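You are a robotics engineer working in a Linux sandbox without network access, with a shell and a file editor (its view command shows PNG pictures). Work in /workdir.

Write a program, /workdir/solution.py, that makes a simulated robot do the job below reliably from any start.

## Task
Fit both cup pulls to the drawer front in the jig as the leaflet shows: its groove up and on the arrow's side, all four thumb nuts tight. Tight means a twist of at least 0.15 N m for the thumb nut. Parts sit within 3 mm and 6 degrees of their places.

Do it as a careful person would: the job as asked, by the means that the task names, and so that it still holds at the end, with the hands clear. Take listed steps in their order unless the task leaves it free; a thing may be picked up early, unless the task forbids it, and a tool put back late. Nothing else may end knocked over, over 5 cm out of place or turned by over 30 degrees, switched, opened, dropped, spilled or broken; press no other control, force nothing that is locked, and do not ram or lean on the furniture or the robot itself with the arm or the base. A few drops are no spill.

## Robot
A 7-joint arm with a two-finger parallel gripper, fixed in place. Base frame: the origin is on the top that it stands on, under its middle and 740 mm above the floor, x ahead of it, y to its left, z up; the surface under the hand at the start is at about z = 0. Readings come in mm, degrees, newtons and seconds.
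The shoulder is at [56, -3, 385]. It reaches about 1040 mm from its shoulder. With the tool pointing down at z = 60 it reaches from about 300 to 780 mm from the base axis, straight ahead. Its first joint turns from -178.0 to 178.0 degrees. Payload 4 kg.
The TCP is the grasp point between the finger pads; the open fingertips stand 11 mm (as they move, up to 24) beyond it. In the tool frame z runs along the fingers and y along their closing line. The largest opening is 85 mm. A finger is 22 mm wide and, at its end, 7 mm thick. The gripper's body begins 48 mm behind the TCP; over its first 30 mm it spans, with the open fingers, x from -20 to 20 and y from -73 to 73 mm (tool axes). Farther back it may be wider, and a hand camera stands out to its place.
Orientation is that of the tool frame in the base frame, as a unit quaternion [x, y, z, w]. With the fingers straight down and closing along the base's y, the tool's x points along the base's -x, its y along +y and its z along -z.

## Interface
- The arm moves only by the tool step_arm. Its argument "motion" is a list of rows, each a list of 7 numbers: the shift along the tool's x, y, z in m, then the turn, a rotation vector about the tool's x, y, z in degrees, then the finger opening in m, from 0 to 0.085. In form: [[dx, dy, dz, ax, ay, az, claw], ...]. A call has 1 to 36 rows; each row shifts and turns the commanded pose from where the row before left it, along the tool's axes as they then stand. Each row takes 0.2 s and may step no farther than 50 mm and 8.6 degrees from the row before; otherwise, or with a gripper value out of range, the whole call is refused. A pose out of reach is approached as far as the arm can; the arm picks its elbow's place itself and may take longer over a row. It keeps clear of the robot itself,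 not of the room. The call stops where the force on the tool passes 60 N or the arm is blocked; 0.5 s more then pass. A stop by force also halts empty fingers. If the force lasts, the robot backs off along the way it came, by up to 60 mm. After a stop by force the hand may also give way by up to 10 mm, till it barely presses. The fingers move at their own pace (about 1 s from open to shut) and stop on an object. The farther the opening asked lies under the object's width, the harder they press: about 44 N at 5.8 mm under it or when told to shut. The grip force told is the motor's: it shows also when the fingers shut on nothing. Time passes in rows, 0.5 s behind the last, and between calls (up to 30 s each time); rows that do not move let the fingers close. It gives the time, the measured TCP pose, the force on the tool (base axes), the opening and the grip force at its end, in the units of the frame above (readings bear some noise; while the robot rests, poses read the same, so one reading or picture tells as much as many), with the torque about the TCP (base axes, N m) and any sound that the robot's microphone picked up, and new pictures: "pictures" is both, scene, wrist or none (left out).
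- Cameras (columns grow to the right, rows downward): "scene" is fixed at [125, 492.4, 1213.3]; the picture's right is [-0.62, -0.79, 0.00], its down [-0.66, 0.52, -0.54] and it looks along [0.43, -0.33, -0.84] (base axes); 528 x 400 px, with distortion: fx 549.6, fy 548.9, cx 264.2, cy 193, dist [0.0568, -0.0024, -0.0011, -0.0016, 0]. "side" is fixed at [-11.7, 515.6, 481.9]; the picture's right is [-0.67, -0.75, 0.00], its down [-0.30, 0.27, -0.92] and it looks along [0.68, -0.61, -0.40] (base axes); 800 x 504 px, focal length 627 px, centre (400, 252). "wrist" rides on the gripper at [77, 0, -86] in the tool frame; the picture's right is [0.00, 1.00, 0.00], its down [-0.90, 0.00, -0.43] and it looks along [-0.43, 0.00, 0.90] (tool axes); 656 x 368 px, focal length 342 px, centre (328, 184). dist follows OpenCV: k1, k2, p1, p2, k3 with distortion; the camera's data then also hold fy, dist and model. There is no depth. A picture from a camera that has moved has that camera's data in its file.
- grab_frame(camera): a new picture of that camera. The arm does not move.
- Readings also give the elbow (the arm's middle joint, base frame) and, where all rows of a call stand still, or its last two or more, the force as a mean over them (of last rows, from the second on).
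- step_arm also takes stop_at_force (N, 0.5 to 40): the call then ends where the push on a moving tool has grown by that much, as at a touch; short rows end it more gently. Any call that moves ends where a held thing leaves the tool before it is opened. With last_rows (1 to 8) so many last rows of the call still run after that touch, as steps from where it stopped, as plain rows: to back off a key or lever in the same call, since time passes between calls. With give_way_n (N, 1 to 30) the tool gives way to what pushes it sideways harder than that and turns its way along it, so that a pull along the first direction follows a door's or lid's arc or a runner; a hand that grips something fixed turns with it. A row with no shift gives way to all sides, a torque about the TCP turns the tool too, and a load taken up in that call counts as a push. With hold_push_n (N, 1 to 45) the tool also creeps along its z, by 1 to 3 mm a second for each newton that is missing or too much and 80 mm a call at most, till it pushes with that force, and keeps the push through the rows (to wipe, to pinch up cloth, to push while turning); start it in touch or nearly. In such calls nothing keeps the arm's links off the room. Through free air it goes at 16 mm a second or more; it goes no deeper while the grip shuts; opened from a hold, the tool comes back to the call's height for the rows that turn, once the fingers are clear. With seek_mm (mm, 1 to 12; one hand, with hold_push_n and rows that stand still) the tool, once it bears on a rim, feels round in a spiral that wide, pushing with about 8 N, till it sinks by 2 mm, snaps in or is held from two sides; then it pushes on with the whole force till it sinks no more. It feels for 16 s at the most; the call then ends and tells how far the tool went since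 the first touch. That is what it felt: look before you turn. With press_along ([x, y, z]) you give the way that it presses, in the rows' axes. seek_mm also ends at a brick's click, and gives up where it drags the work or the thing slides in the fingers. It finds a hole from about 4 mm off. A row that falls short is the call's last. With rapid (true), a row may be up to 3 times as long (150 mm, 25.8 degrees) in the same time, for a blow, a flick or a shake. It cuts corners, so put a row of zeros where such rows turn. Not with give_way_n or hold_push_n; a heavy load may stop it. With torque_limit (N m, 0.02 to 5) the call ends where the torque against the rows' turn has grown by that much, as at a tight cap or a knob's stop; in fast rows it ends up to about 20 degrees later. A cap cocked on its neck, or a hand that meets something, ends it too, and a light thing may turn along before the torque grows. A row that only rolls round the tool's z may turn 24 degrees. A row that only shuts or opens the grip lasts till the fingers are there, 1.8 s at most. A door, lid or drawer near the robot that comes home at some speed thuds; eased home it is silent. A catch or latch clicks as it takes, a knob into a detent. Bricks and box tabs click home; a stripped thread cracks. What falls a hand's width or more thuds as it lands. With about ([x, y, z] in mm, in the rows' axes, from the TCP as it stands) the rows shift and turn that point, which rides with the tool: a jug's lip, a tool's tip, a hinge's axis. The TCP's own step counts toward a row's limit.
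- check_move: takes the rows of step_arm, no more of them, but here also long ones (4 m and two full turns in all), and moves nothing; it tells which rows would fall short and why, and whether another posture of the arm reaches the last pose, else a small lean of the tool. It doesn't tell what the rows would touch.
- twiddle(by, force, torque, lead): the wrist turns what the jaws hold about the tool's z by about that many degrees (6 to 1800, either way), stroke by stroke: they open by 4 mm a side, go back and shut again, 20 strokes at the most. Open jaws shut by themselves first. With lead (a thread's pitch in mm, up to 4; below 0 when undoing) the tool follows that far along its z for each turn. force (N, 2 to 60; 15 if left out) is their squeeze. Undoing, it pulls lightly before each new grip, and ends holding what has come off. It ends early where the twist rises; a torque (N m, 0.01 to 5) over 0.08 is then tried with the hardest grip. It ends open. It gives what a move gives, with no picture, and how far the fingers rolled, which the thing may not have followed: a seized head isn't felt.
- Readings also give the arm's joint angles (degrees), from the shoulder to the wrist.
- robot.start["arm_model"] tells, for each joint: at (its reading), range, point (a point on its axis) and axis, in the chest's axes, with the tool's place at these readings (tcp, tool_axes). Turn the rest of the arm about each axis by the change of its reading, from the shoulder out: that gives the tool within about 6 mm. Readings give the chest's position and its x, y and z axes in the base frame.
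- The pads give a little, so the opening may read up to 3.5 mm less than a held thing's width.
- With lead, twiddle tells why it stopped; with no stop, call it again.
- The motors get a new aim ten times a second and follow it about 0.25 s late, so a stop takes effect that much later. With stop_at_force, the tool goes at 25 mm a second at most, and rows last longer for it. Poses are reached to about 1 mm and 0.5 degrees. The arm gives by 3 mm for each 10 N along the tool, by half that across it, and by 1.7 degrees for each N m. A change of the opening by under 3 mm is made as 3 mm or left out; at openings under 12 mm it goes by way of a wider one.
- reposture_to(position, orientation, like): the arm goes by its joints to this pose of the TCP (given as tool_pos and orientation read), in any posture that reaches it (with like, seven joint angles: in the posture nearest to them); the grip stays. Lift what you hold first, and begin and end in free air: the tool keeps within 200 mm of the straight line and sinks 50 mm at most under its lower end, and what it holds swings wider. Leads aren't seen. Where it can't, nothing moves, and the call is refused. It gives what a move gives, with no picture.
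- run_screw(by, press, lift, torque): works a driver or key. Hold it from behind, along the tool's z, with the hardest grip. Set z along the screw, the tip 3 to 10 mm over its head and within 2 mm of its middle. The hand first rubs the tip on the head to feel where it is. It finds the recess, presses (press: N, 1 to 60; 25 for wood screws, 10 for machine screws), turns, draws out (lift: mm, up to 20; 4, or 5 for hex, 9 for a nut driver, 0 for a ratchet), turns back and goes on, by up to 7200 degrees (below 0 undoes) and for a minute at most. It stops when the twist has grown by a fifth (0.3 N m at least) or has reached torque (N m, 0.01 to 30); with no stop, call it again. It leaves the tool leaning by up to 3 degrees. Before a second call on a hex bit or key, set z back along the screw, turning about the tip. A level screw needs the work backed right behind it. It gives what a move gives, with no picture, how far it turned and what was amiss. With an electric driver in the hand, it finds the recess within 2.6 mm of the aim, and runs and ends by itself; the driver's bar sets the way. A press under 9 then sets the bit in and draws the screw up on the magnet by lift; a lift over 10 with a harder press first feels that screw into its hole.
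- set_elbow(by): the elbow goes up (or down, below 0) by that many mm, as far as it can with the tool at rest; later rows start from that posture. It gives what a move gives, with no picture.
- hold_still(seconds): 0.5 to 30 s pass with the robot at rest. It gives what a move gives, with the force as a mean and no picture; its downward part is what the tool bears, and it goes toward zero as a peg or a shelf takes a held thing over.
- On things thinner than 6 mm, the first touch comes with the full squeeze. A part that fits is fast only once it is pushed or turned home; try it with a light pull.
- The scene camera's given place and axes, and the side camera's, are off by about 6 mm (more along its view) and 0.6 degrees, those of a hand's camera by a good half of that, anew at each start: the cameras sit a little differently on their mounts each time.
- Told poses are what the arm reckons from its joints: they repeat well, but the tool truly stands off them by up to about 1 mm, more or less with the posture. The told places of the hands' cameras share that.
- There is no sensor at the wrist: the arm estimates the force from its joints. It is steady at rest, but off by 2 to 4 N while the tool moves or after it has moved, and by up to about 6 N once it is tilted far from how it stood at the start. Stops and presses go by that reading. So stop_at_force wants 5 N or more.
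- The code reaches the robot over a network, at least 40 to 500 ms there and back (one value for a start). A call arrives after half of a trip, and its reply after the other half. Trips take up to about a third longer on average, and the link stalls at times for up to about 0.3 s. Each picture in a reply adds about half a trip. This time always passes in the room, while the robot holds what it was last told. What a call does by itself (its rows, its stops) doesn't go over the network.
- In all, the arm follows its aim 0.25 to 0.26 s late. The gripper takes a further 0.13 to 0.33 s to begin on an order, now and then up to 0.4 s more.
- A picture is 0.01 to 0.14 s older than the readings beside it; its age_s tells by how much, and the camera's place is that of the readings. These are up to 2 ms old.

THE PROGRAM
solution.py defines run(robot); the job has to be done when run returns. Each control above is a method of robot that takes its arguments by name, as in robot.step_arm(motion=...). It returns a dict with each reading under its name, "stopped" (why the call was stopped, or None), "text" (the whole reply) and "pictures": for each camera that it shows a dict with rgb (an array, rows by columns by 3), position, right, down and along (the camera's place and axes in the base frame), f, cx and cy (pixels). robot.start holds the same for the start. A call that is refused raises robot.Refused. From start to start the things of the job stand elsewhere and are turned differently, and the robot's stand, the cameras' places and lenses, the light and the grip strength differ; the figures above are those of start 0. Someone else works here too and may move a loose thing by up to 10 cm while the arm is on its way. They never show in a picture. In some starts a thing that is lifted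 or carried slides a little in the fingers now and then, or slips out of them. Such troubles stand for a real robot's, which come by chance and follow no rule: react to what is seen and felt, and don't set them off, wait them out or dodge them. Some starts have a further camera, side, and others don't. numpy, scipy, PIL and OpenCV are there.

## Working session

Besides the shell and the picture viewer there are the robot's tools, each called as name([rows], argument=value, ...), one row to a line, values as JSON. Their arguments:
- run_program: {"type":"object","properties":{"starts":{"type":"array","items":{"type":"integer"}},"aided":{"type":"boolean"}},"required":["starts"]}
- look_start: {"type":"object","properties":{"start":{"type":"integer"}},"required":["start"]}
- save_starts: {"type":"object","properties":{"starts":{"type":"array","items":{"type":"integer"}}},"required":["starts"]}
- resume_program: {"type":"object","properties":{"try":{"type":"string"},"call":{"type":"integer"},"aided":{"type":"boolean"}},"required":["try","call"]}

Start 0 reads:
time: 0.0
tool_pos: [330.2, -357.1, 326.9]
orientation: [0.001, 1.0, 0.0, 0.0]
contact_force: [0.0, 0.0, 0.0]
torque: [0.0, 0.0, 0.0]
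grip_width: 85.2
gripper_force: 0.1
joint angles: [-50.9, 22.9, 3.1, 92.7, -1.4, 64.4, -125.8]
elbow: [159.1, -131.1, 772.0]
chest position: [-0.1, 0.0, 384.8]
chest axes: [[1.0, 0.0, 0.0], [0.0, 1.0, 0.0], [0.0, 0.0, 1.0]]
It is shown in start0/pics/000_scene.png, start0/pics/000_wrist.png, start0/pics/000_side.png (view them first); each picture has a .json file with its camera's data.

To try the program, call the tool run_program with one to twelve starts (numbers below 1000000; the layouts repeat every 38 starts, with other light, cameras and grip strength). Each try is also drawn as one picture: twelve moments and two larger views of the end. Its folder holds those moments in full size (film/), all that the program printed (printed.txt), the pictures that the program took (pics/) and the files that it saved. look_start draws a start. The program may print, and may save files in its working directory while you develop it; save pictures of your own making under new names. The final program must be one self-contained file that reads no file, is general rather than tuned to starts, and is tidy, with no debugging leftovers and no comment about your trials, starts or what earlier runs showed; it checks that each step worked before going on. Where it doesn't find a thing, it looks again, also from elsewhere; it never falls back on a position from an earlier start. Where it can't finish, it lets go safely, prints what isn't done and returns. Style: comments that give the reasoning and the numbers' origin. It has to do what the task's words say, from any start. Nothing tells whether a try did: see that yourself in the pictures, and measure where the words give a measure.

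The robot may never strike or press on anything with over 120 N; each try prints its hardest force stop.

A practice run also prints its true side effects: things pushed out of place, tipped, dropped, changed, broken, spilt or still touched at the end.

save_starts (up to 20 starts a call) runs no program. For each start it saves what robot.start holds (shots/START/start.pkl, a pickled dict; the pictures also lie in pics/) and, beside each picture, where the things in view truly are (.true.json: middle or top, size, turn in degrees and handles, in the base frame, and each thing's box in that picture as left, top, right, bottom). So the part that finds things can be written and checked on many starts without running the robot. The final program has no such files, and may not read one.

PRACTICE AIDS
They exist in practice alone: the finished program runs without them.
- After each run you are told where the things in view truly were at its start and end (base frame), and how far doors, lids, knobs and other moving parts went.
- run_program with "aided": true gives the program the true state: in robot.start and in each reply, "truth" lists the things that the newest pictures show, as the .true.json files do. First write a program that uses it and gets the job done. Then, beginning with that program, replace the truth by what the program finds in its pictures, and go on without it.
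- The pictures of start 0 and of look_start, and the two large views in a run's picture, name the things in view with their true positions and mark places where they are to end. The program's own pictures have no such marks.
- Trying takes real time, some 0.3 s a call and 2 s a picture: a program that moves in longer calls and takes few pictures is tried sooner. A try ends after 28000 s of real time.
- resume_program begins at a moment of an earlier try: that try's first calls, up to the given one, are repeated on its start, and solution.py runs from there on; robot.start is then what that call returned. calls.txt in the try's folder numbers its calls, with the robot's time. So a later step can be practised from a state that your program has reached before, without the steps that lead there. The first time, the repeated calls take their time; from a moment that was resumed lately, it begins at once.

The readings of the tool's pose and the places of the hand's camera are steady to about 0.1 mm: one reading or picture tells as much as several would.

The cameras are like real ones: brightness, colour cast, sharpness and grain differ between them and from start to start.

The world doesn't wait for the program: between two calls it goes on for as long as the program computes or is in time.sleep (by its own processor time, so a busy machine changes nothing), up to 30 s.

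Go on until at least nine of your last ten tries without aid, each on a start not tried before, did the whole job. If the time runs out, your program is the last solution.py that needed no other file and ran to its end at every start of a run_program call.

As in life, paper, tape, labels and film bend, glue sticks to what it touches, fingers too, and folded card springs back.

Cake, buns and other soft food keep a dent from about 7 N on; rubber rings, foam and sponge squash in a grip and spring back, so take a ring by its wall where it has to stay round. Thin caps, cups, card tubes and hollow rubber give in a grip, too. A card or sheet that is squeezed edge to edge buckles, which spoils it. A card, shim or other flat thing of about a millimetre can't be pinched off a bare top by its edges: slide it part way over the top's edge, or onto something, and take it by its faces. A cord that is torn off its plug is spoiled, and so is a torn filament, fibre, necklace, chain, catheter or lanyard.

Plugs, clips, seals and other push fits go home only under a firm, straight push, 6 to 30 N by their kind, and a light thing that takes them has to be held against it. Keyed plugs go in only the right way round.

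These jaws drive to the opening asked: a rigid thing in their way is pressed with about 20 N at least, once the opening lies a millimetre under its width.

```bash
cd /workdir; ls -laR . | head -50; cat start0/pics/*.json; nproc; free -g; python3 -c "import cv2, scipy, numpy; print(cv2.__version__, scipy.__version__, numpy.__version__)"
```

```text
.:
total 16
drwxr-xr-x  4 agent agent 4096 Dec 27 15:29 .
drwxr-xr-x 22 root  root  4096 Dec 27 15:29 ..
drwxr-xr-x  2 agent agent 4096 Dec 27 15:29 pics
drwxr-xr-x  3 agent agent 4096 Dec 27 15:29 start0

./pics:
total 8
drwxr-xr-x 2 agent agent 4096 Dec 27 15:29 .
drwxr-xr-x 4 agent agent 4096 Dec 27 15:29 ..

./start0:
total 12
drwxr-xr-x 3 agent agent 4096 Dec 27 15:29 .
drwxr-xr-x 4 agent agent 4096 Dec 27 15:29 ..
drwxr-xr-x 2 agent agent 4096 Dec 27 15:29 pics

./start0/pics:
total 1236
drwxr-xr-x 2 agent agent   4096 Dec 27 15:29 .
drwxr-xr-x 3 agent agent   4096 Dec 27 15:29 ..
-rw-r--r-- 1 agent agent    275 Jan  1  1970 000_scene.json
-rw-r--r-- 1 agent agent 311047 Jan  1  1970 000_scene.png
-rw-r--r-- 1 agent agent    195 Jan  1  1970 000_side.json
-rw-r--r-- 1 agent agent 599321 Jan  1  1970 000_side.png
-rw-r--r-- 1 agent agent    195 Jan  1  1970 000_wrist.json
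-rw-r--r-- 1 agent agent 328864 Jan  1  1970 000_wrist.png
{"position": [125.0, 492.4, 1213.3], "right": [-0.6169, -0.787, 0.0], "down": [-0.661, 0.5181, -0.5428], "along": [0.4272, -0.3348, -0.8399], "f": 549.6, "cx": 264.2, "cy": 193.0, "fy": 548.9, "dist": [0.0568, -0.0024, -0.0011, -0.0016, 0], "model": "radial", "age_s": 0.023}{"position": [-11.7, 515.6, 481.9], "right": [-0.6653, -0.7466, 0.0], "down": [-0.2986, 0.266, -0.9166], "along": [0.6843, -0.6098, -0.3999], "f": 626.8, "cx": 400.0, "cy": 252.0, "age_s": 0.027}{"position": [252.7, -356.3, 413.0], "right": [0.0003, 1.0, -0.0005], "down": [0.9023, -0.0001, 0.4313], "along": [0.4313, -0.0006, -0.9023], "f": 341.9, "cx": 328.0, "cy": 184.0, "age_s": 0.023}2
               total        used        free      shared  buff/cache   available
Mem:               3           0           3           0           0           3
Swap:              0           0           0
4.12.0 1.16.1 2.3.5
```

View /workdir/start0/pics/000_scene.png

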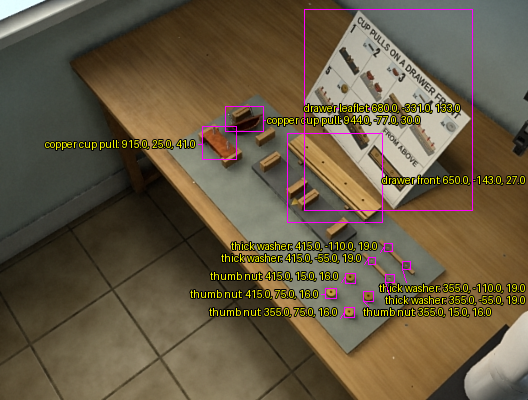

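View /workdir/start0/pics/000_wrist.png

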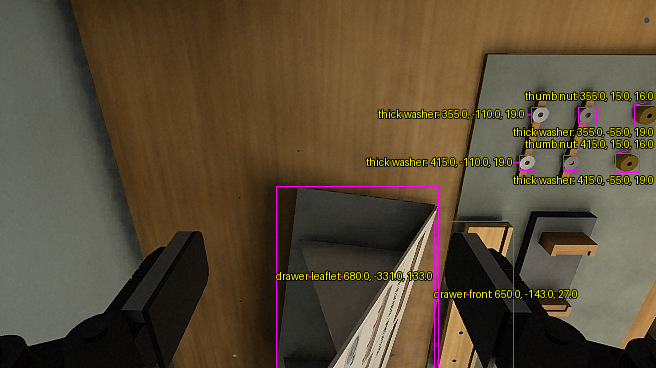

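View /workdir/start0/pics/000_side.png

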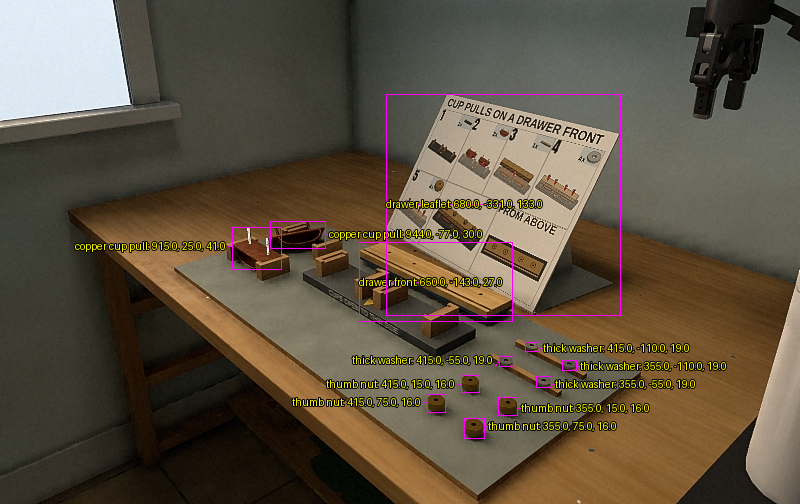

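save_starts(starts=[0,1,2,3,4,5,6,7,8,9,10,11,12,13,14,15,16,17,18,19])

```text
shots/0: start.pkl, pics/000_scene.true.json, pics/000_wrist.true.json, pics/000_side.true.json
shots/1: start.pkl, pics/000_scene.true.json, pics/000_wrist.true.json, pics/000_side.true.json
shots/2: start.pkl, pics/000_scene.true.json, pics/000_wrist.true.json, pics/000_side.true.json
shots/3: start.pkl, pics/000_scene.true.json, pics/000_wrist.true.json, pics/000_side.true.json
shots/4: start.pkl, pics/000_scene.true.json, pics/000_wrist.true.json, pics/000_side.true.json
shots/5: start.pkl, pics/000_scene.true.json, pics/000_wrist.true.json, pics/000_side.true.json
shots/6: start.pkl, pics/000_scene.true.json, pics/000_wrist.true.json, pics/000_side.true.json
shots/7: start.pkl, pics/000_scene.true.json, pics/000_wrist.true.json, pics/000_side.true.json
shots/8: start.pkl, pics/000_scene.true.json, pics/000_wrist.true.json, pics/000_side.true.json
shots/9: start.pkl, pics/000_scene.true.json, pics/000_wrist.true.json, pics/000_side.true.json
shots/10: start.pkl, pics/000_scene.true.json, pics/000_wrist.true.json, pics/000_side.true.json
shots/11: start.pkl, pics/000_scene.true.json, pics/000_wrist.true.json, pics/000_side.true.json
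shots/12: start.pkl, pics/000_scene.true.json, pics/000_wrist.true.json, pics/000_side.true.json
shots/13: start.pkl, pics/000_scene.true.json, pics/000_wrist.true.json, pics/000_side.true.json
shots/14: start.pkl, pics/000_scene.true.json, pics/000_wrist.true.json, pics/000_side.true.json
shots/15: start.pkl, pics/000_scene.true.json, pics/000_wrist.true.json, pics/000_side.true.json
shots/16: start.pkl, pics/000_scene.true.json, pics/000_wrist.true.json, pics/000_side.true.json
shots/17: start.pkl, pics/000_scene.true.json, pics/000_wrist.true.json, pics/000_side.true.json
shots/18: start.pkl, pics/000_scene.true.json, pics/000_wrist.true.json, pics/000_side.true.json
shots/19: start.pkl, pics/000_scene.true.json, pics/000_wrist.true.json, pics/000_side.true.json
```

save_starts(starts=[20,21,22,23,24,25,26,27,28,29,30,31,32,33,34,35,36,37])

```text
shots/20: start.pkl, pics/000_scene.true.json, pics/000_wrist.true.json, pics/000_side.true.json
shots/21: start.pkl, pics/000_scene.true.json, pics/000_wrist.true.json, pics/000_side.true.json
shots/22: start.pkl, pics/000_scene.true.json, pics/000_wrist.true.json, pics/000_side.true.json
shots/23: start.pkl, pics/000_scene.true.json, pics/000_wrist.true.json, pics/000_side.true.json
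shots/24: start.pkl, pics/000_scene.true.json, pics/000_wrist.true.json, pics/000_side.true.json
shots/25: start.pkl, pics/000_scene.true.json, pics/000_wrist.true.json, pics/000_side.true.json
shots/26: start.pkl, pics/000_scene.true.json, pics/000_wrist.true.json, pics/000_side.true.json
shots/27: start.pkl, pics/000_scene.true.json, pics/000_wrist.true.json, pics/000_side.true.json
shots/28: start.pkl, pics/000_scene.true.json, pics/000_wrist.true.json, pics/000_side.true.json
shots/29: start.pkl, pics/000_scene.true.json, pics/000_wrist.true.json, pics/000_side.true.json
shots/30: start.pkl, pics/000_scene.true.json, pics/000_wrist.true.json, pics/000_side.true.json
shots/31: start.pkl, pics/000_scene.true.json, pics/000_wrist.true.json, pics/000_side.true.json
shots/32: start.pkl, pics/000_scene.true.json, pics/000_wrist.true.json, pics/000_side.true.json
shots/33: start.pkl, pics/000_scene.true.json, pics/000_wrist.true.json, pics/000_side.true.json
shots/34: start.pkl, pics/000_scene.true.json, pics/000_wrist.true.json, pics/000_side.true.json
shots/35: start.pkl, pics/000_scene.true.json, pics/000_wrist.true.json, pics/000_side.true.json
shots/36: start.pkl, pics/000_scene.true.json, pics/000_wrist.true.json, pics/000_side.true.json
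shots/37: start.pkl, pics/000_scene.true.json, pics/000_wrist.true.json, pics/000_side.true.json
```

```bash
cd /workdir; ls -R shots/0 shots/1; cat shots/0/pics/000_scene.true.json; echo; python3 -c "
import pickle
s=pickle.load(open('shots/0/start.pkl','rb'))
for k,v in s.items():
    if k=='pictures':
        for c,p in v.items(): print(c,{a:(b if a!='rgb' else b.shape) for a,b in p.items()})
    else: print(k,':',v)
"
```

```text
shots/0:
pics
start.pkl

shots/0/pics:
000_scene.json
000_scene.png
000_scene.true.json
000_side.json
000_side.png
000_side.true.json
000_wrist.json
000_wrist.png
000_wrist.true.json

shots/1:
pics
start.pkl

shots/1/pics:
000_scene.json
000_scene.png
000_scene.true.json
000_side.json
000_side.png
000_side.true.json
000_wrist.json
000_wrist.png
000_wrist.true.json
{"time_s": 0.0, "things": [{"name": "drawer front", "centre": [650.0, -143.0, 27.0], "size": [300.0, 58.0, 16.0], "yaw": 180.0, "tilt": 0, "foot_top_z": [19.0, 35.0], "box": [287, 133, 382, 222]}, {"name": "copper cup pull", "centre": [944.0, -77.0, 30.0], "size": [104.0, 42.0, 57.0], "yaw": -102.0, "tilt": 49, "foot_top_z": [-5.0, 66.0], "box": [225, 106, 263, 131]}, {"name": "copper cup pull", "centre": [915.0, 25.0, 41.0], "size": [104.0, 42.0, 57.0], "yaw": 180.0, "tilt": 0, "foot_top_z": [13.0, 70.0], "box": [202, 126, 236, 159]}, {"name": "thick washer", "centre": [415.0, -110.0, 19.0], "size": [18.0, 18.0, 3.0], "yaw": 180.0, "tilt": 0, "foot_top_z": [17.0, 20.0], "box": [384, 243, 392, 251]}, {"name": "thick washer", "centre": [355.0, -110.0, 19.0], "size": [18.0, 18.0, 3.0], "yaw": 180.0, "tilt": 0, "foot_top_z": [17.0, 20.0], "box": [402, 261, 410, 269]}, {"name": "thick washer", "centre": [415.0, -55.0, 19.0], "size": [18.0, 18.0, 3.0], "yaw": 180.0, "tilt": 0, "foot_top_z":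 [17.0, 20.0], "box": [368, 257, 375, 264]}, {"name": "thick washer", "centre": [355.0, -55.0, 19.0], "size": [18.0, 18.0, 3.0], "yaw": 180.0, "tilt": 0, "foot_top_z": [17.0, 20.0], "box": [385, 274, 394, 282]}, {"name": "thumb nut", "centre": [415.0, 15.0, 16.0], "size": [22.0, 22.0, 13.0], "yaw": 180.0, "tilt": 0, "foot_top_z": [9.0, 22.0], "box": [345, 273, 355, 283]}, {"name": "thumb nut", "centre": [355.0, 15.0, 16.0], "size": [22.0, 22.0, 13.0], "yaw": 180.0, "tilt": 0, "foot_top_z": [9.0, 22.0], "box": [363, 291, 373, 301]}, {"name": "thumb nut", "centre": [415.0, 75.0, 16.0], "size": [22.0, 22.0, 13.0], "yaw": 180.0, "tilt": 0, "foot_top_z": [9.0, 22.0], "box": [325, 288, 336, 298]}, {"name": "thumb nut", "centre": [355.0, 75.0, 16.0], "size": [22.0, 22.0, 13.0], "yaw": 180.0, "tilt": 0, "foot_top_z": [9.0, 22.0], "box": [344, 307, 354, 317]}, {"name": "drawer leaflet", "centre": [680.0, -331.0, 133.0], "size": [420.0, 193.0, 265.0], "yaw": 172.0, "tilt": 0, "foot_top_z": [0.0, 265.0], "box": [304, 9, 472, 210]}]}
stopped : None
text : time: 0.0
tool_pos: [330.2, -357.1, 326.9]
orientation: [0.001, 1.0, 0.0, 0.0]
contact_force: [0.0, 0.0, 0.0]
torque: [0.0, 0.0, 0.0]
grip_width: 85.2
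gripper_force: 0.1
joint angles: [-50.9, 22.9, 3.1, 92.7, -1.4, 64.4, -125.8]
elbow: [159.1, -131.1, 772.0]
chest position: [-0.1, 0.0, 384.8]
chest axes: [[1.0, 0.0, 0.0], [0.0, 1.0, 0.0], [0.0, 0.0, 1.0]]
time : 0.0
tool_pos : [330.2, -357.1, 326.9]
orientation : [0.001, 1.0, 0.0, 0.0]
contact_force : [0.0, 0.0, 0.0]
torque : [0.0, 0.0, 0.0]
grip_width : 85.2
gripper_force : 0.1
joint angles : [-50.9, 22.9, 3.1, 92.7, -1.4, 64.4, -125.8]
elbow : [159.1, -131.1, 772.0]
chest position : [-0.1, 0.0, 384.8]
chest axes : [[1.0, 0.0, 0.0], [0.0, 1.0, 0.0], [0.0, 0.0, 1.0]]
scene {'position': array([ 125. ,  492.4, 1213.3]), 'right': array([-0.6169, -0.787 ,  0.    ]), 'down': array([-0.661 ,  0.5181, -0.5428]), 'along': array([ 0.4272, -0.3348, -0.8399]), 'f': 549.6, 'cx': 264.2, 'cy': 193.0, 'fy': 548.9, 'dist': array([ 0.0568, -0.0024, -0.0011, -0.0016,  0.    ]), 'model': 'radial', 'age_s': 0.023, 'rgb': (400, 528, 3)}
wrist {'position': array([ 252.7, -356.3,  413. ]), 'right': array([ 3.e-04,  1.e+00, -5.e-04]), 'down': array([ 9.023e-01, -1.000e-04,  4.313e-01]), 'along': array([ 4.313e-01, -6.000e-04, -9.023e-01]), 'f': 341.9, 'cx': 328.0, 'cy': 184.0, 'age_s': 0.023, 'rgb': (368, 656, 3)}
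side {'position': array([-11.7, 515.6, 481.9]), 'right': array([-0.6653, -0.7466,  0.    ]), 'down': array([-0.2986,  0.266 , -0.9166]), 'along': array([ 0.6843, -0.6098, -0.3999]), 'f': 626.8, 'cx': 400.0, 'cy': 252.0, 'age_s': 0.027, 'rgb': (504, 800, 3)}
arm_model : {'at': [-50.85, 22.89, 3.13, 92.74, -1.36, 64.38, -125.78], 'range': [[-175.0, 175.0], [-126.0, 126.0], [-175.0, 175.0], [2.0, 145.0], [-175.0, 175.0], [-117.0, 117.0], [-175.0, 175.0]], 'point': [[60.0, 0.0, -128.3], [55.8, -3.4, 0.0], [102.6, -70.9, 193.8], [159.4, -130.6, 387.5], [274.1, -279.5, 297.4], [330.0, -357.0, 251.6], [330.2, -357.0, 84.2]], 'axis': [[0.0, 0.0, 1.0], [0.7755, 0.6313, 0.0], [-0.2456, 0.3017, -0.9212], [0.8061, 0.5914, -0.0212], [-0.5261, 0.7326, 0.4319], [0.8123, 0.5832, 0.0003], [-0.0005, 0.0003, 1.0]], 'slides': [False, False, False, False, False, False, False], 'tcp': [330.3, -357.0, -57.9], 'tool_axes': [[-1.0, 0.0019, -0.0005], [0.0019, 1.0, -0.0003], [0.0005, -0.0003, -1.0]]}
```

```bash
cd /workdir; python3 -c "
import pickle,json,glob
import numpy as np
for i in range(38):
    s=pickle.load(open(f'shots/{i}/start.pkl','rb'))
    T={}
    print('---',i,s['tool_pos'],s['orientation'],s['chest position'],list(s['pictures']),[p['rgb'].shape for p in s['pictures'].values()], s['pictures']['scene']['position'], round(s['pictures']['wrist']['f']))
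    t=json.load(open(f'shots/{i}/pics/000_scene.true.json'))['things']
    print('   ',' | '.join(f\"{x['name'].split()[-1] if 'pull' not in x['name'] else x['name']} {[int(c) for c in x['centre']]} y{int(x['yaw'])} t{x['tilt']}\"+(f\" s{[int(c) for c in x['size']]}\" if ('pull' in x['name'] or 'front' in x['name']) else '') for x in t if 'washer' not in x['name'] and 'nut' not in x['name']))
"
```

```text
--- 0 [330.2, -357.1, 326.9] [0.001, 1.0, 0.0, 0.0] [-0.1, 0.0, 384.8] ['scene', 'wrist', 'side'] [(400, 528, 3), (368, 656, 3), (504, 800, 3)] [ 125.   492.4 1213.3] 342
    front [650, -143, 27] y180 t0 s[300, 58, 16] | copper cup pull [944, -77, 30] y-102 t49 s[104, 42, 57] | copper cup pull [915, 25, 41] y180 t0 s[104, 42, 57] | leaflet [680, -331, 133] y172 t0
--- 1 [371.4, -271.8, 359.5] [0.0, 1.0, 0.0, 0.0] [-0.1, 0.0, 384.7] ['scene', 'wrist', 'side'] [(400, 528, 3), (368, 656, 3), (504, 800, 3)] [-67.6 408.5 542.4] 342
    front [650, -93, 27] y-180 t0 s[300, 58, 16] | copper cup pull [915, -40, 41] y-180 t0 s[104, 42, 57] | copper cup pull [915, 75, 41] y-180 t0 s[104, 42, 57] | leaflet [688, -314, 133] y178 t0
--- 2 [504.5, 223.5, 298.1] [0.0, 1.0, 0.0, 0.0] [-0.1, 0.1, 384.8] ['scene', 'wrist', 'side'] [(400, 528, 3), (368, 656, 3), (504, 800, 3)] [-31.8 401.1 528.4] 342
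    front [650, -143, 27] y-180 t0 s[300, 58, 16] | copper cup pull [915, -90, 41] y-180 t0 s[104, 42, 57] | copper cup pull [915, 25, 41] y-180 t0 s[104, 42, 57] | pull jig [650, -40, 32] y-180 t0 s[320, 80, 45] | board [650, -20, 19] y-180 t0
--- 3 [316.3, 325.3, 300.2] [0.0, 1.0, 0.0, 0.0] [-0.1, 0.1, 385.0] ['scene', 'wrist', 'side'] [(400, 528, 3), (368, 656, 3), (504, 800, 3)] [-259.2  343.1  369. ] 342
    front [600, -43, 27] y-180 t0 s[300, 58, 16] | copper cup pull [865, 10, 41] y-180 t0 s[104, 42, 57] | copper cup pull [865, 125, 41] y-180 t0 s[104, 42, 57]
--- 4 [291.0, -351.0, 332.2] [0.0, 1.0, 0.0, 0.0] [-0.1, -0.0, 384.8] ['scene', 'wrist', 'side'] [(400, 528, 3), (368, 656, 3), (504, 800, 3)] [193.1 700.4 341.9] 342
    front [600, -193, 27] y-180 t0 s[300, 58, 16] | copper cup pull [865, -140, 41] y-180 t0 s[104, 42, 57] | copper cup pull [865, -25, 41] y-180 t0 s[104, 42, 57] | leaflet [596, -410, 133] y162 t0
--- 5 [501.3, 210.2, 293.3] [0.0, 1.0, 0.0, 0.0] [0.1, -0.1, 384.8] ['scene', 'wrist', 'side'] [(400, 528, 3), (368, 656, 3), (504, 800, 3)] [-29.1 496.1 393.3] 342
    front [650, -143, 27] y-180 t0 s[300, 58, 16] | copper cup pull [915, -90, 41] y-180 t0 s[104, 42, 57] | copper cup pull [915, 25, 41] y-180 t0 s[104, 42, 57] | pull jig [650, -40, 32] y-180 t0 s[320, 80, 45] | board [650, -20, 19] y-180 t0
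--- 6 [489.6, 89.8, 326.4] [0.0, 1.0, 0.0, 0.0] [0.1, 0.1, 384.8] ['scene', 'wrist', 'side'] [(400, 528, 3), (368, 656, 3), (504, 800, 3)] [  4.1 499.6 654.3] 342
    front [600, -43, 27] y-180 t0 s[300, 58, 16] | copper cup pull [865, 10, 41] y-180 t0 s[104, 42, 57] | copper cup pull [865, 125, 41] y-180 t0 s[104, 42, 57] | pull jig [600, 60, 32] y-180 t0 s[320, 80, 45] | board [600, 80, 19] y-180 t0 | leaflet [662, -225, 133] y-177 t0
--- 7 [330.0, -320.7, 319.8] [0.0, 1.0, 0.0, 0.0] [0.0, -0.1, 384.8] ['scene', 'wrist', 'side'] [(400, 528, 3), (368, 656, 3), (504, 800, 3)] [-69.8 468.2 467.5] 342
    front [600, -143, 27] y-180 t0 s[300, 58, 16] | copper cup pull [865, -90, 41] y-180 t0 s[104, 42, 57] | copper cup pull [865, 25, 41] y-180 t0 s[104, 42, 57] | leaflet [569, -350, 133] y-175 t0
--- 8 [419.6, -348.0, 351.4] [0.0, 1.0, 0.0, 0.0] [0.0, 0.1, 384.7] ['scene', 'wrist', 'side'] [(400, 528, 3), (368, 656, 3), (504, 800, 3)] [ 31.4 318.4 690.8] 342
    front [650, -193, 27] y-180 t0 s[300, 58, 16] | copper cup pull [915, -140, 41] y-180 t0 s[104, 42, 57] | copper cup pull [915, -25, 41] y-180 t0 s[104, 42, 57] | leaflet [634, -380, 133] y-171 t0
--- 9 [458.4, 262.9, 283.1] [0.0, 1.0, 0.0, 0.0] [-0.0, -0.2, 384.8] ['scene', 'wrist', 'side'] [(400, 528, 3), (368, 656, 3), (504, 800, 3)] [  1.7 482.8 433.5] 342
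    front [650, -193, 27] y-180 t0 s[300, 58, 16] | copper cup pull [915, -140, 41] y-180 t0 s[104, 42, 57] | copper cup pull [915, -25, 41] y-180 t0 s[104, 42, 57]
--- 10 [257.5, -330.5, 295.4] [-0.001, 1.0, 0.0, 0.0] [-0.0, -0.1, 385.0] ['scene', 'wrist', 'side'] [(400, 528, 3), (368, 656, 3), (504, 800, 3)] [118.8 652.7 454.7] 342
    front [600, -193, 27] y-180 t0 s[300, 58, 16] | copper cup pull [865, -140, 41] y-180 t0 s[104, 42, 57] | copper cup pull [865, -25, 41] y-180 t0 s[104, 42, 57]
--- 11 [350.9, -368.4, 313.0] [0.0, 1.0, 0.0, 0.0] [0.1, -0.1, 384.8] ['scene', 'wrist', 'side'] [(400, 528, 3), (368, 656, 3), (504, 800, 3)] [-144.9 -429.8  470.8] 342
    front [650, -193, 27] y-180 t0 s[300, 58, 16] | copper cup pull [915, -140, 41] y-180 t0 s[104, 42, 57] | copper cup pull [915, -25, 41] y-180 t0 s[104, 42, 57] | leaflet [695, -416, 133] y-163 t0
--- 12 [412.9, 109.8, 307.4] [0.0, 1.0, 0.0, 0.0] [0.2, 0.0, 384.9] ['scene', 'wrist', 'side'] [(400, 528, 3), (368, 656, 3), (504, 800, 3)] [-208.3 -345.7  321.9] 342
    front [600, -143, 27] y-180 t0 s[300, 58, 16] | copper cup pull [865, -90, 41] y-180 t0 s[104, 42, 57] | copper cup pull [865, 25, 41] y-180 t0 s[104, 42, 57] | pull jig [600, -40, 32] y-180 t0 s[320, 80, 45] | board [600, -20, 19] y-180 t0
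--- 13 [553.2, -36.9, 339.3] [0.0, 1.0, 0.0, 0.0] [-0.1, -0.1, 384.8] ['scene', 'wrist', 'side'] [(400, 528, 3), (368, 656, 3), (504, 800, 3)] [100.8 477.5 665.5] 342
    front [600, -143, 27] y-180 t0 s[300, 58, 16] | copper cup pull [865, -90, 41] y-180 t0 s[104, 42, 57] | copper cup pull [865, 25, 41] y-180 t0 s[104, 42, 57] | pull jig [600, -40, 32] y-180 t0 s[320, 80, 45] | board [600, -20, 19] y-180 t0 | leaflet [611, -338, 133] y176 t0
--- 14 [340.3, -336.5, 352.3] [0.0, 1.0, 0.0, 0.0] [0.0, 0.0, 384.8] ['scene', 'wrist', 'side'] [(400, 528, 3), (368, 656, 3), (504, 800, 3)] [-179.7 -420.4  494.3] 342
    front [600, -143, 27] y-180 t0 s[300, 58, 16] | copper cup pull [865, -90, 41] y-180 t0 s[104, 42, 57] | copper cup pull [865, 25, 41] y-180 t0 s[104, 42, 57] | leaflet [473, -364, 133] y-162 t0
--- 15 [532.3, 138.8, 335.6] [0.0, 1.0, 0.0, 0.0] [-0.1, -0.1, 384.8] ['scene', 'wrist', 'side'] [(400, 528, 3), (368, 656, 3), (504, 800, 3)] [168.  594.1 528.9] 342
    front [650, -193, 27] y-180 t0 s[300, 58, 16] | copper cup pull [915, -140, 41] y-180 t0 s[104, 42, 57] | copper cup pull [915, -25, 41] y-180 t0 s[104, 42, 57] | pull jig [650, -90, 32] y-180 t0 s[320, 80, 45] | board [650, -70, 19] y-180 t0
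--- 16 [538.1, 78.5, 342.1] [0.001, 1.0, 0.001, 0.001] [-0.1, -0.0, 384.8] ['scene', 'wrist', 'side'] [(400, 528, 3), (368, 656, 3), (504, 800, 3)] [-67.2 423.5 471.9] 342
    front [600, -143, 27] y-180 t0 s[300, 58, 16] | copper cup pull [865, -90, 41] y-180 t0 s[104, 42, 57] | copper cup pull [865, 25, 41] y-180 t0 s[104, 42, 57] | pull jig [600, -40, 32] y-180 t0 s[320, 80, 45] | board [600, -20, 19] y-180 t0
--- 17 [451.1, 88.3, 362.6] [0.0, 1.0, 0.0, 0.0] [0.1, 0.1, 384.7] ['scene', 'wrist', 'side'] [(400, 528, 3), (368, 656, 3), (504, 800, 3)] [-15.6 204.7 674.1] 342
    front [650, -193, 27] y-180 t0 s[300, 58, 16] | copper cup pull [915, -140, 41] y-180 t0 s[104, 42, 57] | copper cup pull [915, -25, 41] y-180 t0 s[104, 42, 57] | pull jig [650, -90, 32] y-180 t0 s[320, 80, 45] | board [650, -70, 19] y-180 t0
--- 18 [393.8, 276.2, 293.9] [-0.001, 1.0, 0.0, 0.001] [0.1, 0.1, 384.8] ['scene', 'wrist', 'side'] [(400, 528, 3), (368, 656, 3), (504, 800, 3)] [-122.7  385.9  340.3] 342
    front [600, -193, 27] y-180 t0 s[300, 58, 16] | copper cup pull [865, -140, 41] y-180 t0 s[104, 42, 57] | copper cup pull [865, -25, 41] y-180 t0 s[104, 42, 57]
--- 19 [536.5, -87.5, 297.8] [0.0, 1.0, 0.0, 0.0] [0.1, 0.0, 384.8] ['scene', 'wrist', 'side'] [(400, 528, 3), (368, 656, 3), (504, 800, 3)] [ 43.3 453.9 714.1] 342
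    front [650, -43, 27] y-180 t0 s[300, 58, 16] | copper cup pull [915, 10, 41] y-180 t0 s[104, 42, 57] | copper cup pull [915, 125, 41] y-180 t0 s[104, 42, 57] | leaflet [587, -238, 133] y-170 t0 | pull jig [650, 60, 32] y-180 t0 s[320, 80, 45] | board [650, 80, 19] y-180 t0
--- 20 [343.0, -306.3, 344.0] [0.0, 1.0, -0.001, 0.0] [0.0, -0.1, 384.9] ['scene', 'wrist', 'side'] [(400, 528, 3), (368, 656, 3), (504, 800, 3)] [-187.1 -362.3  481. ] 342
    front [600, -143, 27] y-180 t0 s[300, 58, 16] | copper cup pull [865, -90, 41] y-180 t0 s[104, 42, 57] | copper cup pull [865, 25, 41] y-180 t0 s[104, 42, 57] | leaflet [677, -368, 133] y-165 t0
--- 21 [486.5, -242.2, 338.6] [0.0, 1.0, 0.0, 0.0] [0.1, -0.2, 384.8] ['scene', 'wrist', 'side'] [(400, 528, 3), (368, 656, 3), (504, 800, 3)] [-96.3 401.1 421.2] 342
    front [600, -193, 27] y-180 t0 s[300, 58, 16] | copper cup pull [865, -140, 41] y-180 t0 s[104, 42, 57] | copper cup pull [865, -25, 41] y-180 t0 s[104, 42, 57] | leaflet [568, -390, 133] y-175 t0 | pull jig [600, -90, 32] y-180 t0 s[320, 80, 45] | board [600, -70, 19] y-180 t0
--- 22 [469.1, 161.8, 273.6] [0.0, 1.0, 0.0, 0.0] [0.0, 0.1, 384.6] ['scene', 'wrist', 'side'] [(400, 528, 3), (368, 656, 3), (504, 800, 3)] [-95.3 364.7 412.7] 342
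    front [650, -143, 27] y-180 t0 s[300, 58, 16] | copper cup pull [915, -90, 41] y-180 t0 s[104, 42, 57] | copper cup pull [915, 25, 41] y-180 t0 s[104, 42, 57] | pull jig [650, -40, 32] y-180 t0 s[320, 80, 45] | board [650, -20, 19] y-180 t0
--- 23 [448.1, -307.4, 362.8] [0.0, 1.0, 0.0, 0.0] [-0.0, 0.1, 384.7] ['scene', 'wrist', 'side'] [(400, 528, 3), (368, 656, 3), (504, 800, 3)] [-104.5  318.4  469.8] 342
    front [650, -193, 27] y-180 t0 s[300, 58, 16] | copper cup pull [915, -140, 41] y-180 t0 s[104, 42, 57] | copper cup pull [915, -25, 41] y-180 t0 s[104, 42, 57] | leaflet [728, -396, 133] y-168 t0
--- 24 [506.0, -199.0, 288.5] [0.0, 1.0, 0.0, 0.001] [-0.1, -0.1, 384.8] ['scene', 'wrist', 'side'] [(400, 528, 3), (368, 656, 3), (504, 800, 3)] [ -3.1 251.2 648.1] 342
    front [650, -193, 27] y-180 t0 s[300, 58, 16] | copper cup pull [915, -140, 41] y-180 t0 s[104, 42, 57] | copper cup pull [915, -25, 41] y-180 t0 s[104, 42, 57] | leaflet [627, -383, 133] y175 t0 | pull jig [650, -90, 32] y-180 t0 s[320, 80, 45] | board [650, -70, 19] y-180 t0
--- 25 [477.0, -259.6, 333.4] [0.001, 1.0, 0.0, 0.0] [0.0, 0.0, 384.8] ['scene', 'wrist', 'side'] [(400, 528, 3), (368, 656, 3), (504, 800, 3)] [-68.7 472.2 420.7] 342
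    front [650, -93, 27] y-180 t0 s[300, 58, 16] | copper cup pull [915, -40, 41] y-180 t0 s[104, 42, 57] | copper cup pull [915, 75, 41] y-180 t0 s[104, 42, 57] | leaflet [616, -284, 133] y-175 t0 | pull jig [650, 10, 32] y-180 t0 s[320, 80, 45]
--- 26 [303.0, -346.1, 349.2] [0.0, 1.0, 0.0, 0.0] [0.1, -0.1, 384.8] ['scene', 'wrist', 'side'] [(400, 528, 3), (368, 656, 3), (504, 800, 3)] [142.3 386.2 853.8] 342
    front [650, -143, 27] y-180 t0 s[300, 58, 16] | copper cup pull [915, -90, 41] y-180 t0 s[104, 42, 57] | copper cup pull [915, 25, 41] y-180 t0 s[104, 42, 57]
--- 27 [506.0, 197.9, 267.8] [-0.001, 1.0, 0.0, 0.0] [0.1, 0.1, 384.8] ['scene', 'wrist', 'side'] [(400, 528, 3), (368, 656, 3), (504, 800, 3)] [-60.5 395.5 500. ] 342
    front [600, -193, 27] y-180 t0 s[300, 58, 16] | copper cup pull [865, -140, 41] y-180 t0 s[104, 42, 57] | copper cup pull [865, -25, 41] y-180 t0 s[104, 42, 57] | pull jig [600, -90, 32] y-180 t0 s[320, 80, 45] | board [600, -70, 19] y-180 t0
--- 28 [543.0, -24.7, 275.2] [0.0, 1.0, 0.0, 0.0] [-0.0, -0.0, 384.8] ['scene', 'wrist', 'side'] [(400, 528, 3), (368, 656, 3), (504, 800, 3)] [ 47.  462.8 628. ] 342
    front [600, -143, 27] y-180 t0 s[300, 58, 16] | copper cup pull [865, -90, 41] y-180 t0 s[104, 42, 57] | copper cup pull [865, 25, 41] y-180 t0 s[104, 42, 57] | pull jig [600, -40, 32] y-180 t0 s[320, 80, 45] | board [600, -20, 19] y-180 t0 | leaflet [487, -332, 133] y174 t0
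--- 29 [447.7, 270.5, 362.6] [0.0, 1.0, 0.0, 0.0] [0.1, -0.1, 385.0] ['scene', 'wrist', 'side'] [(400, 528, 3), (368, 656, 3), (504, 800, 3)] [-146.7  345.   342. ] 342
    front [600, -143, 27] y-180 t0 s[300, 58, 16] | copper cup pull [865, -90, 41] y-180 t0 s[104, 42, 57] | copper cup pull [865, 25, 41] y-180 t0 s[104, 42, 57]
--- 30 [563.3, 14.4, 288.2] [0.001, 1.0, 0.0, 0.0] [0.0, -0.0, 384.8] ['scene', 'wrist', 'side'] [(400, 528, 3), (368, 656, 3), (504, 800, 3)] [127.7 507.1 638. ] 342
    front [650, -143, 27] y-180 t0 s[300, 58, 16] | copper cup pull [915, -90, 41] y-180 t0 s[104, 42, 57] | copper cup pull [915, 25, 41] y-180 t0 s[104, 42, 57] | pull jig [650, -40, 32] y-180 t0 s[320, 80, 45] | board [650, -20, 19] y-180 t0 | leaflet [588, -337, 133] y-178 t0
--- 31 [541.0, 41.3, 303.5] [0.002, 1.0, 0.0, 0.0] [-0.0, 0.0, 384.7] ['scene', 'wrist', 'side'] [(400, 528, 3), (368, 656, 3), (504, 800, 3)] [103.5 390.2 711.5] 342
    front [650, -143, 27] y180 t0 s[300, 58, 16] | copper cup pull [915, -90, 41] y180 t0 s[104, 42, 57] | copper cup pull [900, 2, 32] y103 t28 s[104, 42, 57] | pull jig [650, -40, 32] y-180 t0 s[320, 80, 45] | board [650, -20, 19] y-180 t0 | leaflet [660, -336, 133] y-178 t0
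--- 32 [539.5, 174.2, 308.8] [-0.001, 1.0, 0.001, 0.0] [0.1, -0.0, 384.6] ['scene', 'wrist', 'side'] [(400, 528, 3), (368, 656, 3), (504, 800, 3)] [ 42.8 598.1 413.2] 342
    front [600, -143, 27] y-180 t0 s[300, 58, 16] | copper cup pull [865, -90, 41] y-180 t0 s[104, 42, 57] | copper cup pull [865, 25, 41] y-180 t0 s[104, 42, 57] | pull jig [600, -40, 32] y-180 t0 s[320, 80, 45] | board [600, -20, 19] y-180 t0
--- 33 [493.5, -134.3, 331.2] [0.0, 1.0, 0.0, 0.0] [0.2, 0.1, 384.9] ['scene', 'wrist', 'side'] [(400, 528, 3), (368, 656, 3), (504, 800, 3)] [-183.7 -403.3  425.5] 342
    front [600, -143, 27] y-180 t0 s[300, 58, 16] | copper cup pull [865, -90, 41] y-180 t0 s[104, 42, 57] | copper cup pull [865, 25, 41] y-180 t0 s[104, 42, 57] | leaflet [517, -365, 133] y-165 t0 | pull jig [600, -40, 32] y-180 t0 s[320, 80, 45] | board [600, -20, 19] y-180 t0
--- 34 [335.2, -274.4, 253.5] [0.0, 1.0, 0.0, 0.0] [-0.0, -0.1, 384.9] ['scene', 'wrist', 'side'] [(400, 528, 3), (368, 656, 3), (504, 800, 3)] [-47.  317.7 671.8] 342
    front [600, -143, 27] y-180 t0 s[300, 58, 16] | copper cup pull [865, -90, 41] y-180 t0 s[104, 42, 57] | copper cup pull [865, 25, 41] y-180 t0 s[104, 42, 57] | leaflet [603, -330, 133] y170 t0 | pull jig [600, -40, 32] y-180 t0 s[320, 80, 45] | board [600, -20, 19] y-180 t0
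--- 35 [530.9, -117.2, 276.3] [-0.001, 1.0, 0.0, 0.001] [0.0, -0.2, 384.6] ['scene', 'wrist', 'side'] [(400, 528, 3), (368, 656, 3), (504, 800, 3)] [133.2 588.5 662. ] 342
    front [600, -93, 27] y-180 t0 s[300, 58, 16] | copper cup pull [865, -40, 41] y-180 t0 s[104, 42, 57] | copper cup pull [865, 75, 41] y-180 t0 s[104, 42, 57] | pull jig [600, 10, 32] y-180 t0 s[320, 80, 45] | leaflet [707, -298, 133] y171 t0 | board [600, 30, 19] y-180 t0
--- 36 [560.7, -57.7, 275.1] [0.0, 1.0, 0.0, 0.001] [-0.0, 0.0, 384.9] ['scene', 'wrist', 'side'] [(400, 528, 3), (368, 656, 3), (504, 800, 3)] [ 20.3 414.  647.6] 342
    front [600, -143, 27] y-180 t0 s[300, 58, 16] | copper cup pull [865, -90, 41] y-180 t0 s[104, 42, 57] | copper cup pull [865, 25, 41] y-180 t0 s[104, 42, 57] | pull jig [600, -40, 32] y-180 t0 s[320, 80, 45] | board [600, -20, 19] y-180 t0 | leaflet [566, -329, 133] y172 t0
--- 37 [458.1, -38.2, 362.6] [0.0, 1.0, 0.0, 0.0] [-0.1, -0.0, 384.8] ['scene', 'wrist', 'side'] [(400, 528, 3), (368, 656, 3), (504, 800, 3)] [ 99.7 529.2 716.8] 342
    front [600, -43, 27] y-180 t0 s[300, 58, 16] | copper cup pull [865, 10, 41] y-180 t0 s[104, 42, 57] | copper cup pull [865, 125, 41] y-180 t0 s[104, 42, 57] | pull jig [600, 60, 32] y-180 t0 s[320, 80, 45] | board [600, 80, 19] y-180 t0 | leaflet [685, -264, 133] y175 t0
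```

```bash
cd /workdir; mkdir -p v; python3 -c "
from PIL import Image
im=Image.open('shots/0/pics/000_side.png')
im.crop((370,80,640,330)).resize((1350,1250),Image.LANCZOS).save('v/a.png')
im.crop((200,200,620,460)).resize((1680,1040),Image.LANCZOS).save('v/b.png')
"
```

```text
(no output)
```

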